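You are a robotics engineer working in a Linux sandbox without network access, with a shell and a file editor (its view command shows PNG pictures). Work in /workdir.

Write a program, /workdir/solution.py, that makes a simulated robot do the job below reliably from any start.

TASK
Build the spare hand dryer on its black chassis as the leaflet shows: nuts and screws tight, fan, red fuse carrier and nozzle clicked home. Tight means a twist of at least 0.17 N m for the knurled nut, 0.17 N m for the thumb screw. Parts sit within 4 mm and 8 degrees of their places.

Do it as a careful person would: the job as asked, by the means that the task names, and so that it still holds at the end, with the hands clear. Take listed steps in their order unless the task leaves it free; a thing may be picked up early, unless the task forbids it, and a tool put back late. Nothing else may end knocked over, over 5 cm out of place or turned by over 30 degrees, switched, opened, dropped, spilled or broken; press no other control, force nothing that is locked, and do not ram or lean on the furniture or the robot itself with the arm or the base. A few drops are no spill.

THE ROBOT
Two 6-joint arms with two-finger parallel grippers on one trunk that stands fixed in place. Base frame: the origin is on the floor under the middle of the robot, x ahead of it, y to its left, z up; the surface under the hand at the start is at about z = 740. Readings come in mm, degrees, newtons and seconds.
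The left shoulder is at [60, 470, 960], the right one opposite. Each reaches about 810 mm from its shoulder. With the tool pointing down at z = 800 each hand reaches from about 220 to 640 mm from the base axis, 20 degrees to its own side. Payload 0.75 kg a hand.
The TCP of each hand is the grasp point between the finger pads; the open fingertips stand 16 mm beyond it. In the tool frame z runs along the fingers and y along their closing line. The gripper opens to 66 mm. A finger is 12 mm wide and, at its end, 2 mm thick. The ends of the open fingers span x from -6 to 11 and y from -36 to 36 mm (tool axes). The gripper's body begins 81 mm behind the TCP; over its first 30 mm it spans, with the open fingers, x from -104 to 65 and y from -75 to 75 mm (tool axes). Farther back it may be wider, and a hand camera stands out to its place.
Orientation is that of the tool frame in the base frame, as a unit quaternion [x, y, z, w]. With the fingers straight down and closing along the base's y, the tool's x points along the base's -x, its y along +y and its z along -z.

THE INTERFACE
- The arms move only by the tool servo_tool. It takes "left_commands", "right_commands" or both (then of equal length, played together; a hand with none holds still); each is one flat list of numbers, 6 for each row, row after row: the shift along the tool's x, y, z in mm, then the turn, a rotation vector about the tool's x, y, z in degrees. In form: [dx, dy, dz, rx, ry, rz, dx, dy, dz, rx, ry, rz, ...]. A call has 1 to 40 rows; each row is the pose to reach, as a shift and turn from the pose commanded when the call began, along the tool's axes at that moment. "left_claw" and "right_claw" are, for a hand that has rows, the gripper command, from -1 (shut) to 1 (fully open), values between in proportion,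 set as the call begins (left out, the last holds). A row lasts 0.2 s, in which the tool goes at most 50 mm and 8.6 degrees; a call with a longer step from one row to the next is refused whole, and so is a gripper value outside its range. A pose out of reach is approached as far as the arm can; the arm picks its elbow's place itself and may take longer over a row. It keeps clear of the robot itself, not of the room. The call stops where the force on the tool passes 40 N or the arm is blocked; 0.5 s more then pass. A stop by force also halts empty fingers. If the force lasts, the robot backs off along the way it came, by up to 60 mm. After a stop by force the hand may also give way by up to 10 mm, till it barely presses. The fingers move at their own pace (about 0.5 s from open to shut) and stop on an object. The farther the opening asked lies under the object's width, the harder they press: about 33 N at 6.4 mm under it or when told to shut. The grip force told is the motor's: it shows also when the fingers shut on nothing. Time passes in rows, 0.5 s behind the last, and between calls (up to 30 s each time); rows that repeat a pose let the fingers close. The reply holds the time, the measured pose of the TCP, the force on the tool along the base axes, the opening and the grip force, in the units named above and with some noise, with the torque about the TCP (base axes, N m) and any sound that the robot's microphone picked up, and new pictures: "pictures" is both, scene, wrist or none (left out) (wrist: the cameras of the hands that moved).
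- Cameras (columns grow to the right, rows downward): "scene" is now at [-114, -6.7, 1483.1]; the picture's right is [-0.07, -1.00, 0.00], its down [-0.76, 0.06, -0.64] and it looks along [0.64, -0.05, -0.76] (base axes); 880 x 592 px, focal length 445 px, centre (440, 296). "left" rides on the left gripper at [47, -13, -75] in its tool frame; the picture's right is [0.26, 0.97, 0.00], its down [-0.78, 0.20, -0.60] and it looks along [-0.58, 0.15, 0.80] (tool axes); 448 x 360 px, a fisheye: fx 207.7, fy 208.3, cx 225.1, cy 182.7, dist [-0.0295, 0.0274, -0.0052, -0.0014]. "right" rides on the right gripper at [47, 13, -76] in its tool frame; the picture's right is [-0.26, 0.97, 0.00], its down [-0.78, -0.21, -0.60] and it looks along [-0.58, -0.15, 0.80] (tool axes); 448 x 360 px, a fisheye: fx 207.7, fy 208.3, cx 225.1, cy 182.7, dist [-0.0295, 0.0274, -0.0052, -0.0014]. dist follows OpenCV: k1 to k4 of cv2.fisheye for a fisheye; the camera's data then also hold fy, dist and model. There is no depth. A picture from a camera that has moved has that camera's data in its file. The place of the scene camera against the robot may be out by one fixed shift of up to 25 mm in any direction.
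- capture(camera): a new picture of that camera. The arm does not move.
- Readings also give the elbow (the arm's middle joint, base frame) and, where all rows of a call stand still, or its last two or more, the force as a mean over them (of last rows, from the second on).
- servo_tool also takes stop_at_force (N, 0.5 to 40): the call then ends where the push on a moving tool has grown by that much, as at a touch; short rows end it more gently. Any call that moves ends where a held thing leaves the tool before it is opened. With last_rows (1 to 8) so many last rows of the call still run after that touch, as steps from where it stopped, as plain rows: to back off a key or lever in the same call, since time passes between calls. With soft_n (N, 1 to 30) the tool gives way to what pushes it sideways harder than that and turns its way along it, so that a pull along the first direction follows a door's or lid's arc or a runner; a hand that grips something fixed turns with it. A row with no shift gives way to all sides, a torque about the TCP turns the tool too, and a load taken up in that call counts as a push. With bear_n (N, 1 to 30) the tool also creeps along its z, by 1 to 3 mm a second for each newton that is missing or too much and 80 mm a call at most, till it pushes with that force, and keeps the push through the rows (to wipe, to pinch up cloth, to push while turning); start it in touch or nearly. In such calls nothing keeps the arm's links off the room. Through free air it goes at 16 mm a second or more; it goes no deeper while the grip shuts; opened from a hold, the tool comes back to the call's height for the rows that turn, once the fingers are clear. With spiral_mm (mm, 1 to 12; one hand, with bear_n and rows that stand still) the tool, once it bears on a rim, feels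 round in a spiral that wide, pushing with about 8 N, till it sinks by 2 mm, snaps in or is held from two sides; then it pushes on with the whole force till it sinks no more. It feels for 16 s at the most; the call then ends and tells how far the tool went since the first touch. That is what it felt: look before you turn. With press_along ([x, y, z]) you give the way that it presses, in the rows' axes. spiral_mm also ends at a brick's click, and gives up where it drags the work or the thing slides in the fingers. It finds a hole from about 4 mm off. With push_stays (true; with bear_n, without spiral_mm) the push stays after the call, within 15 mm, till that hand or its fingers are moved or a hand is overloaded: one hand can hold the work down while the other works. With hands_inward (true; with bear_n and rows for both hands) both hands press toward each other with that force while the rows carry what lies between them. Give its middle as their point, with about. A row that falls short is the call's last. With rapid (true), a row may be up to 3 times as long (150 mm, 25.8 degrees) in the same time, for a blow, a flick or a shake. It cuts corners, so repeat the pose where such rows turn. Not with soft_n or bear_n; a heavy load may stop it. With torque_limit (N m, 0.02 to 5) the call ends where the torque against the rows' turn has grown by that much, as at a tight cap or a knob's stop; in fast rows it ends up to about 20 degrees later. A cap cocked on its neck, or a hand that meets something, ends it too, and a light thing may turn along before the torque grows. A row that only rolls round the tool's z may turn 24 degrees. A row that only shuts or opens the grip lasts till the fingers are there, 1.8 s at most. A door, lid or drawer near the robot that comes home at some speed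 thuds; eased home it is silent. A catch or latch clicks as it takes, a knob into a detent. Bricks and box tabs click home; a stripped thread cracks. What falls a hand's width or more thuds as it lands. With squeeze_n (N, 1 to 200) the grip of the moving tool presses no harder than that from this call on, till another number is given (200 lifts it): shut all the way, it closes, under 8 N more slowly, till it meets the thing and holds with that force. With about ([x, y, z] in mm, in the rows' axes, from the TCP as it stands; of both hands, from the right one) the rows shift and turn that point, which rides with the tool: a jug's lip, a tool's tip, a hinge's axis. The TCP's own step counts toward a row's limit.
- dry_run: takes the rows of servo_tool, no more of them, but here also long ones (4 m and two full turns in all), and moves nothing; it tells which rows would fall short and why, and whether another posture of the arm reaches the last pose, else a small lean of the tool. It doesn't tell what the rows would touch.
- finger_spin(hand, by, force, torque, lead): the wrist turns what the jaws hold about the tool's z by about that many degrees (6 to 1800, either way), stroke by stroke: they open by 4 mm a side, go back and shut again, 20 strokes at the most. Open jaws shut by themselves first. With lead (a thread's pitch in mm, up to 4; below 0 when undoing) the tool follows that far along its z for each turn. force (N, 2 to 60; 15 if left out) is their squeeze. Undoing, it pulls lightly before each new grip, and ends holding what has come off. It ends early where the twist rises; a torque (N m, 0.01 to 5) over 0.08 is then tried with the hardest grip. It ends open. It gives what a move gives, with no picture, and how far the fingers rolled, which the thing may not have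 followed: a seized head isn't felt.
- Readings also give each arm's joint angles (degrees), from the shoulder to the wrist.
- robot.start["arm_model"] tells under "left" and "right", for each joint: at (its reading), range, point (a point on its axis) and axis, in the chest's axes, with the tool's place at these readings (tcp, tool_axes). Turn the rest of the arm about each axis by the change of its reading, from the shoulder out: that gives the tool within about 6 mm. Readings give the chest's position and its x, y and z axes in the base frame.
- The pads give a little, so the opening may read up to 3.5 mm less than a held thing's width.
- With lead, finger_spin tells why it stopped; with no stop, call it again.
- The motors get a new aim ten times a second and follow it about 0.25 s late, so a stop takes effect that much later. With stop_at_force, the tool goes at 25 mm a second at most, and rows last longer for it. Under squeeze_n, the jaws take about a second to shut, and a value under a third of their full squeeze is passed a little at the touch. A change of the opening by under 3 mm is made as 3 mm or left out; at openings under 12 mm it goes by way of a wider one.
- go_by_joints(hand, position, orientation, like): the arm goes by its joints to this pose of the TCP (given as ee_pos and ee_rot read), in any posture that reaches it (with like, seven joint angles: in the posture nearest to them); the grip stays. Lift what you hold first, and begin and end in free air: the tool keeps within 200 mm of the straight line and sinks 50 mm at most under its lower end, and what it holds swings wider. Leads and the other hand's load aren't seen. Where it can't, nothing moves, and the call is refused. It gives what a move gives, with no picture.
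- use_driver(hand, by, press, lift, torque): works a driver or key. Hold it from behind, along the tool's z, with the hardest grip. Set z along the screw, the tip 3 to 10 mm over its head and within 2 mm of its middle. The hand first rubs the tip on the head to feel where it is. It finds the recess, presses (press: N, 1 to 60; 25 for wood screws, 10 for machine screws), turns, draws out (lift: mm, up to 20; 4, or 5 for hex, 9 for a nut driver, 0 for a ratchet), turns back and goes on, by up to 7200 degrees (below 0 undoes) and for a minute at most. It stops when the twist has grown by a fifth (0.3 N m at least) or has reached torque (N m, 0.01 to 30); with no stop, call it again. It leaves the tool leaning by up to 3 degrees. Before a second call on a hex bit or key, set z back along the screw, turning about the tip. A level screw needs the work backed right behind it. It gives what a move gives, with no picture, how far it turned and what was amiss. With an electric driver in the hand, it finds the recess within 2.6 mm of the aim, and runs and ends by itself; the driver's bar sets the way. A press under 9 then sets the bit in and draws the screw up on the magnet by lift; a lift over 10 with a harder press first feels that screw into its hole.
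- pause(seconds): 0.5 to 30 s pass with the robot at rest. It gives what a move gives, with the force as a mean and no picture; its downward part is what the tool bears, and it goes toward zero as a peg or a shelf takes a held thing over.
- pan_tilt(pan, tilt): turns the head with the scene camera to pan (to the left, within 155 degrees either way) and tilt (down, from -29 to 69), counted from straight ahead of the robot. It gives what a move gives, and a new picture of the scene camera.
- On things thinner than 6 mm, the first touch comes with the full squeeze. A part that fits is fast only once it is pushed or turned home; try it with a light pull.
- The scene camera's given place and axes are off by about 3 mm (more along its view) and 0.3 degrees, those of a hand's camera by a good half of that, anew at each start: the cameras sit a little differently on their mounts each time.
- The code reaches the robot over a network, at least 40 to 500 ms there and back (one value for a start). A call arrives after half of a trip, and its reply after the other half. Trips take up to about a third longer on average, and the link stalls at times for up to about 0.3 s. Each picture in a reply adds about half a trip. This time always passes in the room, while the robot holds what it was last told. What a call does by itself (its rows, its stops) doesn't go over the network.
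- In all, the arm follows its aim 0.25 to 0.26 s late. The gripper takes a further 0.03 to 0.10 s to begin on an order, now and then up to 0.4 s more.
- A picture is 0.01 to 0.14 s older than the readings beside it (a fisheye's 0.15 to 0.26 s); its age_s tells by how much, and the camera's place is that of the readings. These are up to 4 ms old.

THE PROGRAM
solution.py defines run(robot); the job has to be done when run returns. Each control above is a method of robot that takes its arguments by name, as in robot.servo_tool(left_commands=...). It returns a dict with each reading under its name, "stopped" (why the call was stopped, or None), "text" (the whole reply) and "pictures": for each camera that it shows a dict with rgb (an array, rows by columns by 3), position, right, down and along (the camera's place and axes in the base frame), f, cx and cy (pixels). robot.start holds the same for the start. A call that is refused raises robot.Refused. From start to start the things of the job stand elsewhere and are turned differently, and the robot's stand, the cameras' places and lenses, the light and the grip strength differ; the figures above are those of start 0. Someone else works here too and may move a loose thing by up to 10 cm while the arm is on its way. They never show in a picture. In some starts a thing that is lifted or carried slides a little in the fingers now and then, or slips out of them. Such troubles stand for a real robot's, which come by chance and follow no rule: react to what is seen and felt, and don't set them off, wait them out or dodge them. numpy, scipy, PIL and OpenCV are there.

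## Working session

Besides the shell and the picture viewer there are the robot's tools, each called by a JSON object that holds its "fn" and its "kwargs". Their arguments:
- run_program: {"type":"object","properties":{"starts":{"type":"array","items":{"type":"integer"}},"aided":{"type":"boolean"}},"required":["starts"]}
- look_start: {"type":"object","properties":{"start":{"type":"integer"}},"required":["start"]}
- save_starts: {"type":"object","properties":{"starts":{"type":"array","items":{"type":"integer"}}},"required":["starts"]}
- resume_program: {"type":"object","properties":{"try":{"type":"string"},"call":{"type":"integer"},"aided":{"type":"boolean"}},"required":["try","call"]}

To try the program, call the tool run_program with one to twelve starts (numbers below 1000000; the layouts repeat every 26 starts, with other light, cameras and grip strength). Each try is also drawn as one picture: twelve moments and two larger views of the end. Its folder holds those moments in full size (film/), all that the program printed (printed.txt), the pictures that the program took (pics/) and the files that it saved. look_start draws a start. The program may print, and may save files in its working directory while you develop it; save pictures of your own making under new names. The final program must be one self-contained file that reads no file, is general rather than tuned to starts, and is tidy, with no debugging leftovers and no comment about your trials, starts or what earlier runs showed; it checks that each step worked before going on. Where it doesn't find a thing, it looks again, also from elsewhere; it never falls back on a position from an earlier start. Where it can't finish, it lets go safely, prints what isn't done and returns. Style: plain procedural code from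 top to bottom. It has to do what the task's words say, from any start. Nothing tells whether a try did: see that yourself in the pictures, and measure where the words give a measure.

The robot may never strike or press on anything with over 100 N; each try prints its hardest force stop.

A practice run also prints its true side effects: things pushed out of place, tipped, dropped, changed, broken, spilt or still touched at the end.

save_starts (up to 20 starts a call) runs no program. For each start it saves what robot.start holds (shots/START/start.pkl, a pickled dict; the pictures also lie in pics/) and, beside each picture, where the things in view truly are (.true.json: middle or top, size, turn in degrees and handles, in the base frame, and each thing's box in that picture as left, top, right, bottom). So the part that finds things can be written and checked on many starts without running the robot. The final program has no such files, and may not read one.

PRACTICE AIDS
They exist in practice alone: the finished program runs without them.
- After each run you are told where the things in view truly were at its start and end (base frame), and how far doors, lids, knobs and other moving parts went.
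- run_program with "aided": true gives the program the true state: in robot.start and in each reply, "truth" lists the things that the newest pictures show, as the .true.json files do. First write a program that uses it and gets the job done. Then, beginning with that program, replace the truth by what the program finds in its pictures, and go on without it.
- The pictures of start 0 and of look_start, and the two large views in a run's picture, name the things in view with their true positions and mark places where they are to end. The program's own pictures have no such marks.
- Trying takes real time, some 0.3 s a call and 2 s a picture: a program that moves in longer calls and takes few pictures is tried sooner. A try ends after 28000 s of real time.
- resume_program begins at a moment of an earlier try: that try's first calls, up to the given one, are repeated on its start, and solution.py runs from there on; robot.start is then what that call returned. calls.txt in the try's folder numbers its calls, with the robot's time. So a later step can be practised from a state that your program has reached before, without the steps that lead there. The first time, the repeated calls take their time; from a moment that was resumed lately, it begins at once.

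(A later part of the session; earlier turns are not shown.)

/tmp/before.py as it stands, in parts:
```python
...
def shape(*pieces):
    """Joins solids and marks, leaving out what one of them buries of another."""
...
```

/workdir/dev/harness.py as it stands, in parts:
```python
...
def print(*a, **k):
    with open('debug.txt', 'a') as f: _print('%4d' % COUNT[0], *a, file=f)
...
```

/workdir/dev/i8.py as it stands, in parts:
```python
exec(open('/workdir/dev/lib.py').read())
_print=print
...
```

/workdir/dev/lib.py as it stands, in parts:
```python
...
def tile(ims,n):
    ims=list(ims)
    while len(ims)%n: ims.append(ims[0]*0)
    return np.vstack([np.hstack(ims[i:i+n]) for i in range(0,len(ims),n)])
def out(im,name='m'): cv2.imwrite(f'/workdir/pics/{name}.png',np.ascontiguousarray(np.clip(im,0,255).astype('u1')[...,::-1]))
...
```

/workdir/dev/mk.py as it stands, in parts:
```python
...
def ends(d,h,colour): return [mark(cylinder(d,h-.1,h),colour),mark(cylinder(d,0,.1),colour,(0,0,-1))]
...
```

{"fn": "run_program", "kwargs": {"starts": [287,289,291,292,294,297,300,302,303,306,307,309]}}

```text
start 287: the program ran to its end; ended at 3638 s after 1431 calls; force stops 0; side effects: none; picture: runs/050_start287/film.png
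truly, at the start (base frame, mm): motor middle [550.0, 162.0, 774.0], turned -87.0 degrees; dryer cover middle [489.0, -404.0, 802.0], turned 101.0 degrees; heater cassette middle [298.0, -14.0, 777.0], turned 28.0 degrees; sensor board middle [448.0, 95.0, 776.0], turned -84.0 degrees; air filter middle [371.0, 176.0, 777.0], turned -85.0 degrees; capacitor middle [286.0, 99.0, 775.0], turned 154.0 degrees; motor mount middle [460.0, -260.0, 755.0], turned 132.0 degrees; motor mount middle [473.0, -4.0, 755.0], turned -159.0 degrees; fan wheel middle [365.0, 122.0, 758.0], turned -179.0 degrees; fuse carrier middle [547.0, 265.0, 756.0], turned 124.0 degrees; nozzle middle [312.0, -450.0, 762.0], turned -149.0 degrees; knurled nut middle [466.0, 277.0, 753.0], turned -42.0 degrees; thumb screw middle [300.0, -241.0, 761.0], turned 1.0 degrees; knurled nut middle [295.0, -96.0, 756.0], turned 98.0 degrees; thumb screw middle [313.0, -369.0, 761.0], turned -3.0 degrees; grey work board middle [435.0, -120.0, 751.0], turned -90.0 degrees
truly, at the end (base frame, mm): motor middle [513.0, -118.0, 802.0], turned -89.0 degrees; dryer cover middle [468.0, -118.0, 806.0], turned -88.0 degrees; heater cassette middle [436.0, -119.0, 781.0], turned -89.0 degrees; sensor board middle [393.0, -120.0, 781.0], turned -89.0 degrees; air filter middle [443.0, -186.0, 781.0], turned -88.0 degrees; capacitor middle [452.0, -57.0, 779.0], turned 125.0 degrees; motor mount middle [513.0, -59.0, 771.0], turned -99.0 degrees; fan wheel middle [513.0, -118.0, 823.0], turned 82.0 degrees; fuse carrier middle [398.0, -60.0, 769.0], turned 91.0 degrees; nozzle middle [432.0, -119.0, 857.0], turned -88.0 degrees; thumb screw middle [384.0, -190.0, 845.0], turned -16.0 degrees; knurled nut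 middle [512.0, -59.0, 788.0], turned -61.0 degrees; thumb screw middle [552.0, -47.0, 845.0], turned 71.0 degrees
Done: motor mount.
Done: motor mount.
Done: motor.
Done: knurled nut.
Done: knurled nut.
Done: fan wheel.
Done: air filter.
Done: heater cassette.
Done: fuse carrier.
Done: capacitor.
Done: sensor board.
Done: cover.
Done: thumb screw.
Done: thumb screw.
Done: nozzle.

start 289: the program ran to its end; ended at 4064 s after 1442 calls; force stops 0; side effects: none; picture: runs/050_start289/film.png
truly, at the start (base frame, mm): motor middle [617.0, 384.0, 771.0], turned 92.0 degrees; dryer cover middle [480.0, -215.0, 802.0], turned -90.0 degrees; heater cassette middle [454.0, 391.0, 777.0], turned -67.0 degrees; sensor board middle [515.0, 292.0, 776.0], turned 151.0 degrees; air filter middle [423.0, 278.0, 777.0], turned -78.0 degrees; capacitor middle [523.0, 368.0, 775.0], turned 107.0 degrees; motor mount middle [253.0, -65.0, 750.0], turned -91.0 degrees; motor mount middle [531.0, 236.0, 755.0], turned -95.0 degrees; fan wheel middle [475.0, 173.0, 758.0], turned 0.0 degrees; fuse carrier middle [609.0, 80.0, 755.0], turned -47.0 degrees; nozzle middle [334.0, -305.0, 762.0], turned 88.0 degrees; knurled nut middle [250.0, 326.0, 751.0], turned -86.0 degrees; thumb screw middle [279.0, 171.0, 760.0], turned -176.0 degrees; knurled nut middle [313.0, 412.0, 756.0], turned 170.0 degrees; thumb screw middle [312.0, -242.0, 760.0], turned -129.0 degrees; grey work board middle [435.0, 30.0, 751.0], turned -90.0 degrees
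truly, at the end (base frame, mm): dryer cover middle [457.0, 4.0, 806.0], turned -93.0 degrees; heater cassette middle [425.0, 6.0, 781.0], turned -93.0 degrees; nozzle middle [421.0, 6.0, 857.0], turned -93.0 degrees; thumb screw middle [547.0, 69.0, 845.0], turned -55.0 degrees; thumb screw middle [368.0, -60.0, 845.0], turned -130.0 degrees
Done: motor mount.
Done: motor mount.
Done: motor.
Done: knurled nut.
Done: knurled nut.
Done: fan wheel.
Done: air filter.
Done: heater cassette.
Done: fuse carrier.
Done: capacitor.
Done: sensor board.
Done: cover.
Done: thumb screw.
Done: thumb screw.
Done: nozzle.

start 291: the program ran to its end; ended at 3787 s after 1483 calls; force stops 0; side effects: none; picture: runs/050_start291/film.png
truly, at the start (base frame, mm): motor middle [623.0, 392.0, 774.0], turned 142.0 degrees; dryer cover middle [530.0, -215.0, 802.0], turned -90.0 degrees; heater cassette middle [605.0, 286.0, 777.0], turned -161.0 degrees; sensor board middle [393.0, 361.0, 776.0], turned -13.0 degrees; air filter middle [468.0, 305.0, 777.0], turned 155.0 degrees; capacitor middle [353.0, 128.0, 775.0], turned -6.0 degrees; motor mount middle [664.0, 160.0, 751.0], turned -26.0 degrees; motor mount middle [357.0, 83.0, 755.0], turned 168.0 degrees; fan wheel middle [444.0, 208.0, 758.0], turned -25.0 degrees; fuse carrier middle [309.0, 90.0, 754.0], turned 92.0 degrees; nozzle middle [375.0, -290.0, 762.0], turned 89.0 degrees; knurled nut middle [363.0, 19.0, 756.0], turned 147.0 degrees; thumb screw middle [336.0, -344.0, 760.0], turned -91.0 degrees; knurled nut middle [364.0, 415.0, 756.0], turned 132.0 degrees; thumb screw middle [360.0, -183.0, 764.0], turned 90.0 degrees; grey work board middle [485.0, 30.0, 751.0], turned -90.0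 degrees
truly, at the end (base frame, mm): dryer cover middle [523.0, 25.0, 806.0], turned -91.0 degrees; heater cassette middle [492.0, 26.0, 781.0], turned 89.0 degrees; nozzle middle [487.0, 25.0, 857.0], turned -91.0 degrees; thumb screw middle [610.0, 91.0, 845.0], turned 159.0 degrees; thumb screw middle [435.0, -42.0, 845.0], turned 40.0 degrees
Done: motor mount.
Done: motor mount.
Trouble: the motor does not go into its place.
Done: motor.
Done: knurled nut.
Done: knurled nut.
Done: fan wheel.
Done: air filter.
Done: heater cassette.
Done: fuse carrier.
Done: capacitor.
Done: sensor board.
Done: cover.
Done: thumb screw.
Done: thumb screw.
Done: nozzle.

start 292: the program ran to its end; ended at 3665 s after 1469 calls; force stops 0; side effects: none; picture: runs/050_start292/film.png
truly, at the start (base frame, mm): motor middle [388.0, 265.0, 774.0], turned -1.0 degrees; dryer cover middle [473.0, -406.0, 802.0], turned 81.0 degrees; heater cassette middle [453.0, 142.0, 777.0], turned -122.0 degrees; sensor board middle [287.0, 19.0, 776.0], turned -158.0 degrees; air filter middle [388.0, 179.0, 777.0], turned -146.0 degrees; capacitor middle [352.0, 20.0, 775.0], turned -150.0 degrees; motor mount middle [326.0, -184.0, 755.0], turned 40.0 degrees; motor mount middle [296.0, -56.0, 755.0], turned -152.0 degrees; fan wheel middle [572.0, 36.0, 758.0], turned 5.0 degrees; fuse carrier middle [571.0, 193.0, 756.0], turned 56.0 degrees; nozzle middle [312.0, -465.0, 762.0], turned -4.0 degrees; knurled nut middle [483.0, 26.0, 756.0], turned -88.0 degrees; thumb screw middle [285.0, -124.0, 760.0], turned 115.0 degrees; knurled nut middle [537.0, 131.0, 756.0], turned -169.0 degrees; thumb screw middle [289.0, -369.0, 761.0], turned -32.0 degrees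; grey work board middle [435.0, -120.0, 751.0], turned -90.0 degrees
truly, at the end (base frame, mm): motor middle [518.0, -120.0, 802.0], turned -90.0 degrees; dryer cover middle [473.0, -118.0, 806.0], turned -90.0 degrees; heater cassette middle [440.0, -120.0, 781.0], turned 90.0 degrees; sensor board middle [397.0, -119.0, 781.0], turned 90.0 degrees; air filter middle [444.0, -186.0, 781.0], turned -89.0 degrees; capacitor middle [459.0, -57.0, 779.0], turned -46.0 degrees; motor mount middle [518.0, -61.0, 771.0], turned 87.0 degrees; fan wheel middle [518.0, -120.0, 823.0], turned -122.0 degrees; fuse carrier middle [404.0, -59.0, 770.0], turned 91.0 degrees; nozzle middle [437.0, -119.0, 858.0], turned 89.0 degrees; thumb screw middle [558.0, -49.0, 845.0], turned -131.0 degrees; knurled nut middle [518.0, -61.0, 788.0], turned -160.0 degrees; thumb screw middle [387.0, -189.0, 845.0], turned -160.0 degrees
Done: motor mount.
Done: motor mount.
Done: motor.
Done: knurled nut.
Trouble: the fingers missed the knurled nut.
Done: knurled nut.
Done: fan wheel.
Done: air filter.
Done: heater cassette.
Done: fuse carrier.
Done: capacitor.
Done: sensor board.
Done: cover.
Done: thumb screw.
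Done: thumb screw.
Done: nozzle.

start 294: the program ran to its end; ended at 3433 s after 1329 calls; force stops 0; side effects: none; picture: runs/050_start294/film.png
truly, at the start (base frame, mm): motor middle [450.0, 9.0, 774.0], turned -111.0 degrees; dryer cover middle [533.0, -453.0, 802.0], turned -83.0 degrees; heater cassette middle [348.0, -60.0, 777.0], turned 126.0 degrees; sensor board middle [514.0, 142.0, 776.0], turned -33.0 degrees; air filter middle [450.0, 194.0, 777.0], turned 163.0 degrees; capacitor middle [365.0, 247.0, 752.0], turned -179.0 degrees; motor mount middle [306.0, 149.0, 750.0], turned -106.0 degrees; motor mount middle [329.0, -259.0, 755.0], turned 163.0 degrees; fan wheel middle [623.0, 108.0, 758.0], turned 165.0 degrees; fuse carrier middle [524.0, 1.0, 756.0], turned 84.0 degrees; nozzle middle [366.0, -453.0, 762.0], turned 27.0 degrees; knurled nut middle [594.0, 235.0, 751.0], turned -180.0 degrees; thumb screw middle [513.0, -286.0, 760.0], turned 144.0 degrees; knurled nut middle [410.0, 123.0, 756.0], turned -135.0 degrees; thumb screw middle [360.0, -383.0, 764.0], turned 90.0 degrees; grey work board middle [485.0, -170.0, 751.0], turned -90.0 degrees
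truly, at the end (base frame, mm): motor middle [541.0, -174.0, 802.0], turned -80.0 degrees; dryer cover middle [495.0, -182.0, 806.0], turned -80.0 degrees; heater cassette middle [463.0, -187.0, 781.0], turned -81.0 degrees; sensor board middle [420.0, -194.0, 781.0], turned 99.0 degrees; capacitor middle [471.0, -122.0, 779.0], turned -11.0 degrees; motor mount middle [531.0, -117.0, 771.0], turned -110.0 degrees; fuse carrier middle [418.0, -133.0, 770.0], turned 98.0 degrees; nozzle middle [460.0, -188.0, 857.0], turned 99.0 degrees; thumb screw middle [421.0, -264.0, 845.0], turned 68.0 degrees; knurled nut middle [531.0, -116.0, 788.0], turned 151.0 degrees; thumb screw middle [568.0, -99.0, 845.0], turned -135.0 degrees
Done: motor mount.
Done: motor mount.
Done: motor.
Done: knurled nut.
Done: knurled nut.
Done: fan wheel.
Done: air filter.
Done: heater cassette.
Done: fuse carrier.
Done: capacitor.
Done: sensor board.
Done: cover.
Done: thumb screw.
Done: thumb screw.
Done: nozzle.

start 297: the program ran to its end; ended at 4012 s after 1458 calls; force stops 0; side effects: none; picture: runs/050_start297/film.png
truly, at the start (base frame, mm): motor middle [645.0, 303.0, 774.0], turned -50.0 degrees; dryer cover middle [526.0, -284.0, 802.0], turned 153.0 degrees; heater cassette middle [548.0, 272.0, 777.0], turned 86.0 degrees; sensor board middle [534.0, 136.0, 776.0], turned 114.0 degrees; air filter middle [403.0, 179.0, 777.0], turned 15.0 degrees; capacitor middle [340.0, 94.0, 775.0], turned -138.0 degrees; motor mount middle [316.0, 190.0, 755.0], turned 174.0 degrees; motor mount middle [596.0, 210.0, 755.0], turned -168.0 degrees; fan wheel middle [600.0, 132.0, 758.0], turned 90.0 degrees; fuse carrier middle [662.0, 186.0, 754.0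], turned -27.0 degrees; nozzle middle [349.0, -293.0, 762.0], turned -171.0 degrees; knurled nut middle [527.0, 204.0, 756.0], turned 49.0 degrees; thumb screw middle [319.0, -76.0, 760.0], turned -113.0 degrees; knurled nut middle [493.0, 347.0, 756.0], turned 46.0 degrees; thumb screw middle [360.0, -233.0, 764.0], turned 90.0 degrees; grey work board middle [485.0, -20.0, 751.0], turned -90.0 degrees
truly, at the end (base frame, mm): dryer cover middle [521.0, -23.0, 806.0], turned -90.0 degrees; nozzle middle [485.0, -22.0, 858.0], turned 90.0 degrees; thumb screw middle [608.0, 45.0, 845.0], turned -77.0 degrees; thumb screw middle [435.0, -92.0, 845.0], turned 0.0 degrees
Done: motor mount.
Done: motor mount.
Done: motor.
Done: knurled nut.
Done: knurled nut.
Done: fan wheel.
Done: air filter.
Trouble: the heater cassette does not go into its place.
Done: heater cassette.
Done: fuse carrier.
Done: capacitor.
Done: sensor board.
Done: cover.
Done: thumb screw.
Done: thumb screw.
Done: nozzle.

start 300: the program ran to its end; ended at 3601 s after 1463 calls; force stops 1, the hardest at 40 N; side effects: none; picture: runs/050_start300/film.png
truly, at the start (base frame, mm): motor middle [607.0, 206.0, 774.0], turned -50.0 degrees; dryer cover middle [502.0, -491.0, 802.0], turned 0.0 degrees; heater cassette middle [488.0, 17.0, 777.0], turned -170.0 degrees; sensor board middle [362.0, -107.0, 776.0], turned -97.0 degrees; air filter middle [395.0, -24.0, 777.0], turned 78.0 degrees; capacitor middle [338.0, 107.0, 775.0], turned 42.0 degrees; motor mount middle [473.0, 231.0, 750.0], turned -179.0 degrees; motor mount middle [306.0, 230.0, 746.0], turned -110.0 degrees; fan wheel middle [600.0, -18.0, 758.0], turned 90.0 degrees; fuse carrier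 middle [511.0, 224.0, 755.0], turned 153.0 degrees; nozzle middle [362.0, -439.0, 762.0], turned -9.0 degrees; knurled nut middle [339.0, 31.0, 756.0], turned -14.0 degrees; thumb screw middle [362.0, -206.0, 760.0], turned 14.0 degrees; knurled nut middle [503.0, 119.0, 756.0], turned -37.0 degrees; thumb screw middle [360.0, -383.0, 764.0], turned 90.0 degrees; grey work board middle [485.0, -170.0, 751.0], turned -90.0 degrees
truly, at the end (base frame, mm): dryer cover middle [507.0, -177.0, 806.0], turned -85.0 degrees; sensor board middle [430.0, -184.0, 781.0], turned -86.0 degrees; capacitor middle [488.0, -116.0, 779.0], turned 15.0 degrees; fuse carrier middle [433.0, -123.0, 769.0], turned 93.0 degrees; nozzle middle [471.0, -180.0, 857.0], turned 94.0 degrees; thumb screw middle [586.0, -102.0, 845.0], turned 55.0 degrees; thumb screw middle [426.0, -253.0, 845.0], turned 133.0 degrees
Done: motor mount.
Done: motor mount.
Done: motor.
Trouble: the right arm was stopped in row 5 (right hand): the force on the tool passed its limit at 40 N (the readings are from after the stop); the commanded pose is now the measured one.
Done: knurled nut.
Done: knurled nut.
Done: fan wheel.
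Done: air filter.
Done: heater cassette.
Done: fuse carrier.
Done: capacitor.
Done: sensor board.
Done: cover.
Done: thumb screw.
Done: thumb screw.
Done: nozzle.

start 302: the program ran to its end; ended at 3800 s after 1360 calls; force stops 0; side effects: none; picture: runs/050_start302/film.png
truly, at the start (base frame, mm): motor middle [492.0, 127.0, 774.0], turned -40.0 degrees; dryer cover middle [456.0, -442.0, 802.0], turned 7.0 degrees; heater cassette middle [465.0, 312.0, 750.0], turned -3.0 degrees; sensor board middle [485.0, 28.0, 776.0], turned -6.0 degrees; air filter middle [270.0, 23.0, 777.0], turned -4.0 degrees; capacitor middle [588.0, 232.0, 775.0], turned 15.0 degrees; motor mount middle [295.0, 242.0, 755.0], turned -40.0 degrees; motor mount middle [566.0, 38.0, 755.0], turned -17.0 degrees; fan wheel middle [287.0, -132.0, 758.0], turned -29.0 degrees; fuse carrier middle [379.0, 84.0, 756.0], turned 29.0 degrees; nozzle middle [310.0, -425.0, 762.0], turned -90.0 degrees; knurled nut middle [312.0, -59.0, 756.0], turned -95.0 degrees; thumb screw middle [327.0, -209.0, 760.0], turned -77.0 degrees; knurled nut middle [385.0, 223.0, 756.0], turned 132.0 degrees; thumb screw middle [310.0, -333.0, 764.0], turned 90.0 degrees; grey work board middle [435.0, -120.0, 751.0], turned -90.0 degrees
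truly, at the end (base frame, mm): dryer cover middle [461.0, -127.0, 806.0], turned -87.0 degrees; nozzle middle [425.0, -129.0, 857.0], turned -87.0 degrees; thumb screw middle [543.0, -54.0, 845.0], turned -52.0 degrees; thumb screw middle [379.0, -201.0, 845.0], turned -109.0 degrees
Done: motor mount.
Done: motor mount.
Done: motor.
Done: knurled nut.
Done: knurled nut.
Done: fan wheel.
Done: air filter.
Done: heater cassette.
Done: fuse carrier.
Done: capacitor.
Done: sensor board.
Done: cover.
Done: thumb screw.
Done: thumb screw.
Done: nozzle.

start 303: the program ran to its end; ended at 3942 s after 1453 calls; force stops 0; side effects: none; picture: runs/050_start303/film.png
truly, at the start (base frame, mm): motor middle [600.0, 212.0, 774.0], turned -87.0 degrees; dryer cover middle [524.0, -297.0, 802.0], turned -2.0 degrees; heater cassette middle [529.0, 304.0, 777.0], turned 46.0 degrees; sensor board middle [323.0, 308.0, 776.0], turned -114.0 degrees; air filter middle [387.0, 309.0, 777.0], turned 76.0 degrees; capacitor middle [455.0, 360.0, 752.0], turned 3.0 degrees; motor mount middle [488.0, 162.0, 755.0], turned 106.0 degrees; motor mount middle [303.0, -45.0, 750.0], turned 90.0 degrees; fan wheel middle [600.0, 82.0, 758.0], turned 90.0 degrees; fuse carrier middle [424.0, 238.0, 756.0], turned 123.0 degrees; nozzle middle [360.0, -375.0, 762.0], turned -90.0 degrees; knurled nut middle [536.0, 122.0, 756.0], turned 162.0 degrees; thumb screw middle [322.0, -251.0, 760.0], turned 108.0 degrees; knurled nut middle [516.0, 210.0, 756.0], turned 36.0 degrees; thumb screw middle [393.0, -288.0, 760.0], turned 177.0 degrees; grey work board middle [485.0, -70.0, 751.0], turned -90.0 degrees
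truly, at the end (base frame, mm): motor middle [570.0, -71.0, 802.0], turned -92.0 degrees; dryer cover middle [523.0, -70.0, 806.0], turned -91.0 degrees; heater cassette middle [492.0, -69.0, 781.0], turned -91.0 degrees; sensor board middle [448.0, -69.0, 781.0], turned -91.0 degrees; air filter middle [495.0, -135.0, 781.0], turned 89.0 degrees; capacitor middle [510.0, -9.0, 779.0], turned -155.0 degrees; motor mount middle [570.0, -13.0, 771.0], turned 40.0 degrees; fan wheel middle [570.0, -71.0, 823.0], turned 146.0 degrees; fuse carrier middle [456.0, -9.0, 769.0], turned 90.0 degrees; nozzle middle [487.0, -70.0, 858.0], turned -91.0 degrees; knurled nut middle [568.0, -129.0, 788.0], turned 118.0 degrees; thumb screw middle [436.0, -137.0, 845.0], turned -86.0 degrees; knurled nut middle [570.0, -13.0, 788.0], turned -31.0 degrees; thumb screw middle [610.0, -3.0, 845.0], turned -133.0 degrees
Done: motor mount.
Done: motor mount.
Trouble: the motor does not go into its place.
Done: motor.
Done: knurled nut.
Done: knurled nut.
Done: fan wheel.
Done: air filter.
Done: heater cassette.
Done: fuse carrier.
Done: capacitor.
Done: sensor board.
Done: cover.
Done: thumb screw.
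Done: thumb screw.
Done: nozzle.

start 306: the program ran to its end; ended at 3937 s after 1514 calls; force stops 1, the hardest at 40 N; side effects: none; picture: runs/050_start306/film.png
truly, at the start (base frame, mm): motor middle [595.0, 161.0, 774.0], turned -153.0 degrees; dryer cover middle [530.0, -483.0, 802.0], turned 19.0 degrees; heater cassette middle [465.0, -19.0, 777.0], turned 170.0 degrees; sensor board middle [351.0, 209.0, 776.0], turned 63.0 degrees; air filter middle [485.0, 116.0, 777.0], turned -2.0 degrees; capacitor middle [497.0, 32.0, 775.0], turned 88.0 degrees; motor mount middle [361.0, 98.0, 755.0], turned 141.0 degrees; motor mount middle [654.0, -104.0, 755.0], turned 102.0 degrees; fan wheel middle [622.0, 28.0, 758.0], turned -154.0 degrees; fuse carrier middle [311.0, -202.0, 755.0], turned 53.0 degrees; nozzle middle [356.0, -499.0, 762.0], turned -178.0 degrees; knurled nut middle [418.0, 163.0, 756.0], turned 100.0 degrees; thumb screw middle [355.0, -11.0, 760.0], turned 165.0 degrees; knurled nut middle [415.0, 47.0, 756.0], turned -96.0 degrees; thumb screw middle [360.0, -383.0, 764.0], turned 90.0 degrees; grey work board middle [485.0, -170.0, 751.0], turned -90.0 degrees
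truly, at the end (base frame, mm): motor middle [543.0, -148.0, 802.0], turned -77.0 degrees; dryer cover middle [498.0, -159.0, 806.0], turned -77.0 degrees; sensor board middle [423.0, -176.0, 781.0], turned -76.0 degrees; air filter middle [485.0, -230.0, 781.0], turned -77.0 degrees; motor mount middle [530.0, -92.0, 771.0], turned 88.0 degrees; fuse carrier middle [418.0, -116.0, 770.0], turned 102.0 degrees; nozzle middle [463.0, -167.0, 858.0], turned 105.0 degrees; thumb screw middle [566.0, -72.0, 845.0], turned 148.0 degrees; knurled nut middle [529.0, -92.0, 788.0], turned -47.0 degrees; thumb screw middle [430.0, -245.0, 845.0], turned 142.0 degrees
Done: motor mount.
Done: motor mount.
Done: motor.
Trouble: the right arm was stopped in row 5 (right hand): the force on the tool passed its limit at 40 N (the readings are from after the stop); the commanded pose is now the measured one.
Done: knurled nut.
Done: knurled nut.
Done: fan wheel.
Done: air filter.
Done: heater cassette.
Done: fuse carrier.
Done: capacitor.
Done: sensor board.
Done: cover.
Done: thumb screw.
Done: thumb screw.
Done: nozzle.

start 307: the program ran to its end; ended at 4012 s after 1463 calls; force stops 1, the hardest at 40 N; side effects: none; picture: runs/050_start307/film.png
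truly, at the start (base frame, mm): motor middle [610.0, 282.0, 774.0], turned 96.0 degrees; dryer cover middle [537.0, -345.0, 802.0], turned 171.0 degrees; heater cassette middle [534.0, 129.0, 777.0], turned -94.0 degrees; sensor board middle [323.0, -121.0, 776.0], turned -161.0 degrees; air filter middle [316.0, 158.0, 777.0], turned 72.0 degrees; capacitor middle [374.0, 313.0, 775.0], turned -161.0 degrees; motor mount middle [531.0, 205.0, 755.0], turned -106.0 degrees; motor mount middle [327.0, 330.0, 750.0], turned -44.0 degrees; fan wheel middle [440.0, 177.0, 758.0], turned -20.0 degrees; fuse carrier middle [435.0, 301.0, 756.0], turned -179.0 degrees; nozzle middle [380.0, -416.0, 762.0], turned -72.0 degrees; knurled nut middle [320.0, 33.0, 756.0], turned -48.0 degrees; thumb screw middle [506.0, -196.0, 760.0], turned -170.0 degrees; knurled nut middle [553.0, 336.0, 751.0], turned 175.0 degrees; thumb screw middle [393.0, -331.0, 760.0], turned 15.0 degrees; grey work board middle [485.0, -70.0, 751.0], turned -90.0 degrees
truly, at the end (base frame, mm): motor middle [568.0, -76.0, 802.0], turned -91.0 degrees; dryer cover middle [522.0, -74.0, 806.0], turned -91.0 degrees; heater cassette middle [491.0, -74.0, 781.0], turned -90.0 degrees; sensor board middle [446.0, -73.0, 781.0], turned -91.0 degrees; capacitor middle [509.0, -12.0, 779.0], turned 65.0 degrees; fan wheel middle [568.0, -76.0, 823.0], turned -33.0 degrees; fuse carrier middle [456.0, -12.0, 769.0], turned 89.0 degrees; nozzle middle [486.0, -74.0, 858.0], turned -90.0 degrees; knurled nut middle [570.0, -17.0, 788.0], turned 59.0 degrees; thumb screw middle [610.0, -6.0, 845.0], turned 162.0 degrees; knurled nut middle [568.0, -133.0, 788.0], turned -121.0 degrees; thumb screw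 middle [435.0, -141.0, 845.0], turned 116.0 degrees
Done: motor mount.
Done: motor mount.
Done: motor.
Trouble: the left arm was stopped in row 4 (left hand): the force on the tool passed its limit at 40 N (the readings are from after the stop); the commanded pose is now the measured one.
Done: knurled nut.
Done: knurled nut.
Done: fan wheel.
Done: air filter.
Done: heater cassette.
Done: fuse carrier.
Done: capacitor.
Done: sensor board.
Done: cover.
Done: thumb screw.
Trouble: the right arm was stopped in row 6 (right hand): the held thing left the tool; the commanded pose is now the measured one.
Done: thumb screw.
Done: nozzle.

start 309: the program ran to its end; ended at 4275 s after 1510 calls; force stops 0; side effects: none; picture: runs/050_start309/film.png
truly, at the start (base frame, mm): motor middle [647.0, 228.0, 774.0], turned 124.0 degrees; dryer cover middle [537.0, -392.0, 802.0], turned 103.0 degrees; heater cassette middle [542.0, 311.0, 777.0], turned -92.0 degrees; sensor board middle [362.0, -13.0, 776.0], turned -137.0 degrees; air filter middle [478.0, 69.0, 777.0], turned -70.0 degrees; capacitor middle [561.0, 213.0, 775.0], turned 112.0 degrees; motor mount middle [373.0, 277.0, 755.0], turned -107.0 degrees; motor mount middle [403.0, 136.0, 755.0], turned -15.0 degrees; fan wheel middle [465.0, 238.0, 758.0], turned -91.0 degrees; fuse carrier middle [320.0, -77.0, 756.0], turned -88.0 degrees; nozzle middle [360.0, -375.0, 762.0], turned -90.0 degrees; knurled nut middle [330.0, 297.0, 756.0], turned -63.0 degrees; thumb screw middle [369.0, -431.0, 760.0], turned -91.0 degrees; knurled nut middle [454.0, 327.0, 753.0], turned -8.0 degrees; thumb screw middle [395.0, -296.0, 761.0], turned -89.0 degrees; grey work board middle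 [485.0, -70.0, 751.0], turned -90.0 degrees
truly, at the end (base frame, mm): dryer cover middle [521.0, -71.0, 806.0], turned -90.0 degrees; nozzle middle [485.0, -71.0, 857.0], turned -90.0 degrees; thumb screw middle [435.0, -141.0, 845.0], turned -176.0 degrees; thumb screw middle [606.0, -1.0, 845.0], turned -47.0 degrees
Done: motor mount.
Done: motor mount.
Done: motor.
Done: knurled nut.
Done: knurled nut.
Done: fan wheel.
Trouble: the air filter is not in the fingers.
Done: air filter.
Done: heater cassette.
Done: fuse carrier.
Done: capacitor.
Done: sensor board.
Done: cover.
Done: thumb screw.
Trouble: the right arm was stopped in row 10 (right hand): the held thing left the tool; the commanded pose is now the measured one.
Done: thumb screw.
Done: nozzle.
```

```bash
cd /workdir; ls runs/050_start289 runs/050_start289/film; ls runs/050_start289/pics | tail -8; python3 -c "
from PIL import Image; print(Image.open('runs/050_start289/film.png').size)"; cat runs/050_start289/printed.txt | tail -3; cmp solution.py runs/050_start289/solution.py && echo same
```

```text
runs/050_start289:
calls.txt
film
film.png
pics
printed.txt
solution.py

runs/050_start289/film:
00_0s.png
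01_82s.png
02_288s.png
03_560s.png
04_886s.png
05_1350s.png
06_1824s.png
07_2567s.png
08_2831s.png
09_3121s.png
10_3688s.png
11_4064s.png
984_left.json
984_left.png
986_left.json
986_left.png
989_left.json
989_left.png
999_left.json
999_left.png
(1280, 1000)
Done: thumb screw.
Done: thumb screw.
Done: nozzle.
same
```

View /workdir/runs/050_start289/film.png

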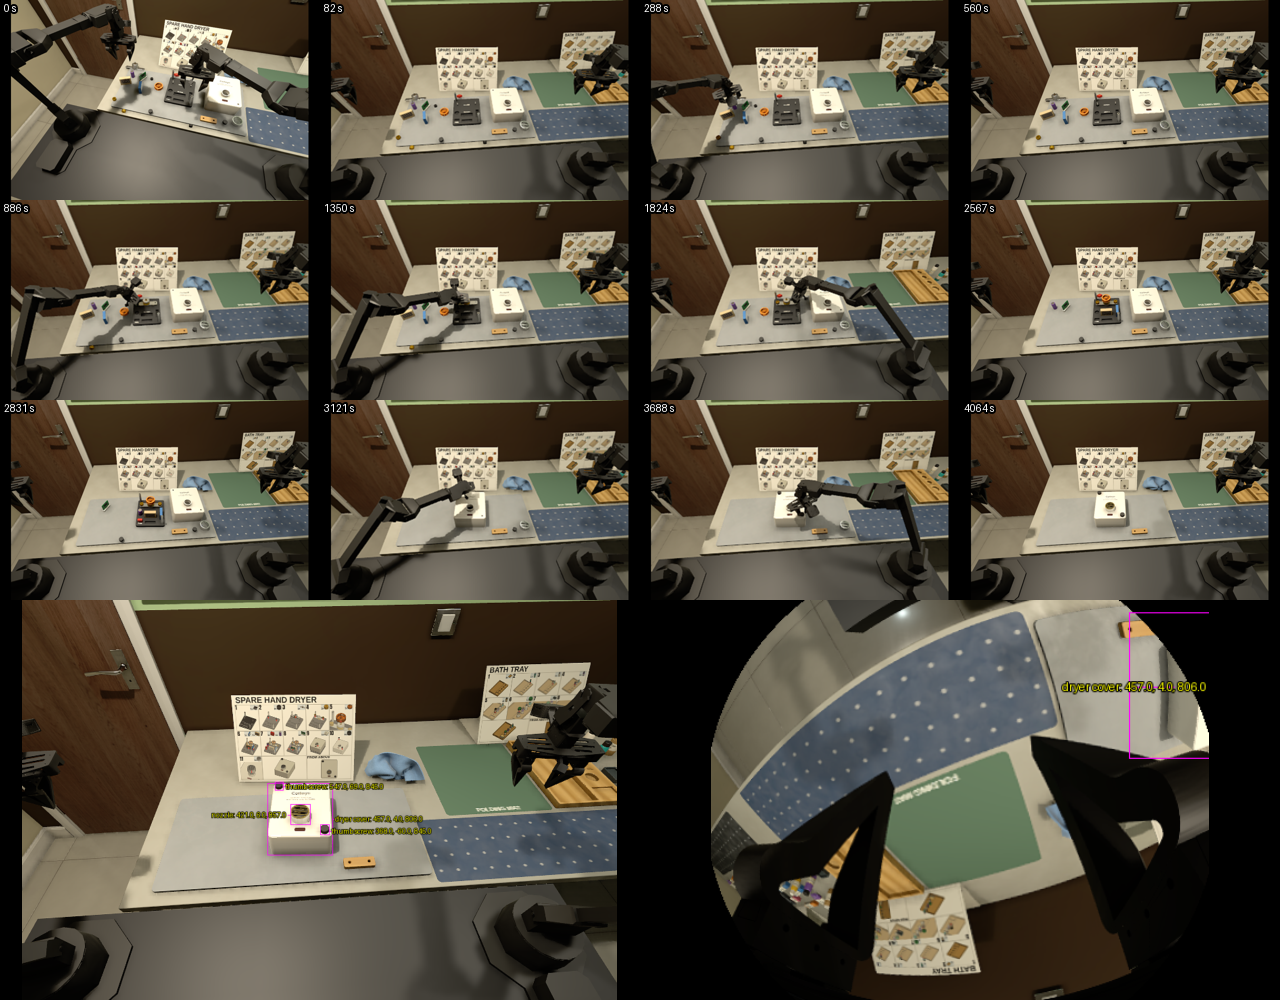

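```bash
cd /workdir; cat > dev/v50.py <<'EOF'
exec(open('/workdir/dev/lib.py').read())
from PIL import Image
R=sys.argv[1]; ims=[]; ends=[]
for d in sorted(glob.glob(f'runs/{R}_*')):
    L=open(d+'/printed.txt').read().splitlines(); after=L[L.index('Done: sensor board.')+1:]
    P=sorted((int(os.path.basename(f).split('_')[0]),f) for f in glob.glob(d+'/pics/*.png'))
    S=[n for n,f in P if 'scene' in f]; n0=S[-len(after)]
    for n,f in [(n,f) for n,f in P if n<n0 and 'scene' not in f][-2:]:
        im=np.array(Image.open(f).convert('RGB')); im=(255*(im/255)**0.75).astype('u1')[:300]
        cv2.putText(im,d[-3:]+' '+str(n),(4,16),0,.55,(255,255,0),2); ims.append(im)
    im=np.array(Image.open(sorted(glob.glob(d+'/film/*.png'))[-1]).convert('RGB')); h,w=im.shape[:2]
    im=np.ascontiguousarray(im[int(.25*h):int(.8*h),int(.15*w):int(.85*w)]); im=cv2.resize(im,(560,296)); cv2.putText(im,d[-3:],(4,16),0,.55,(255,255,0),2); ends.append(im)
out(tile(ims[:12],4),'in1'); out(tile(ims[12:],4),'in2'); out(tile(ends,3),'ends')
EOF
python3 dev/v50.py 050
```

```text
(no output)
```

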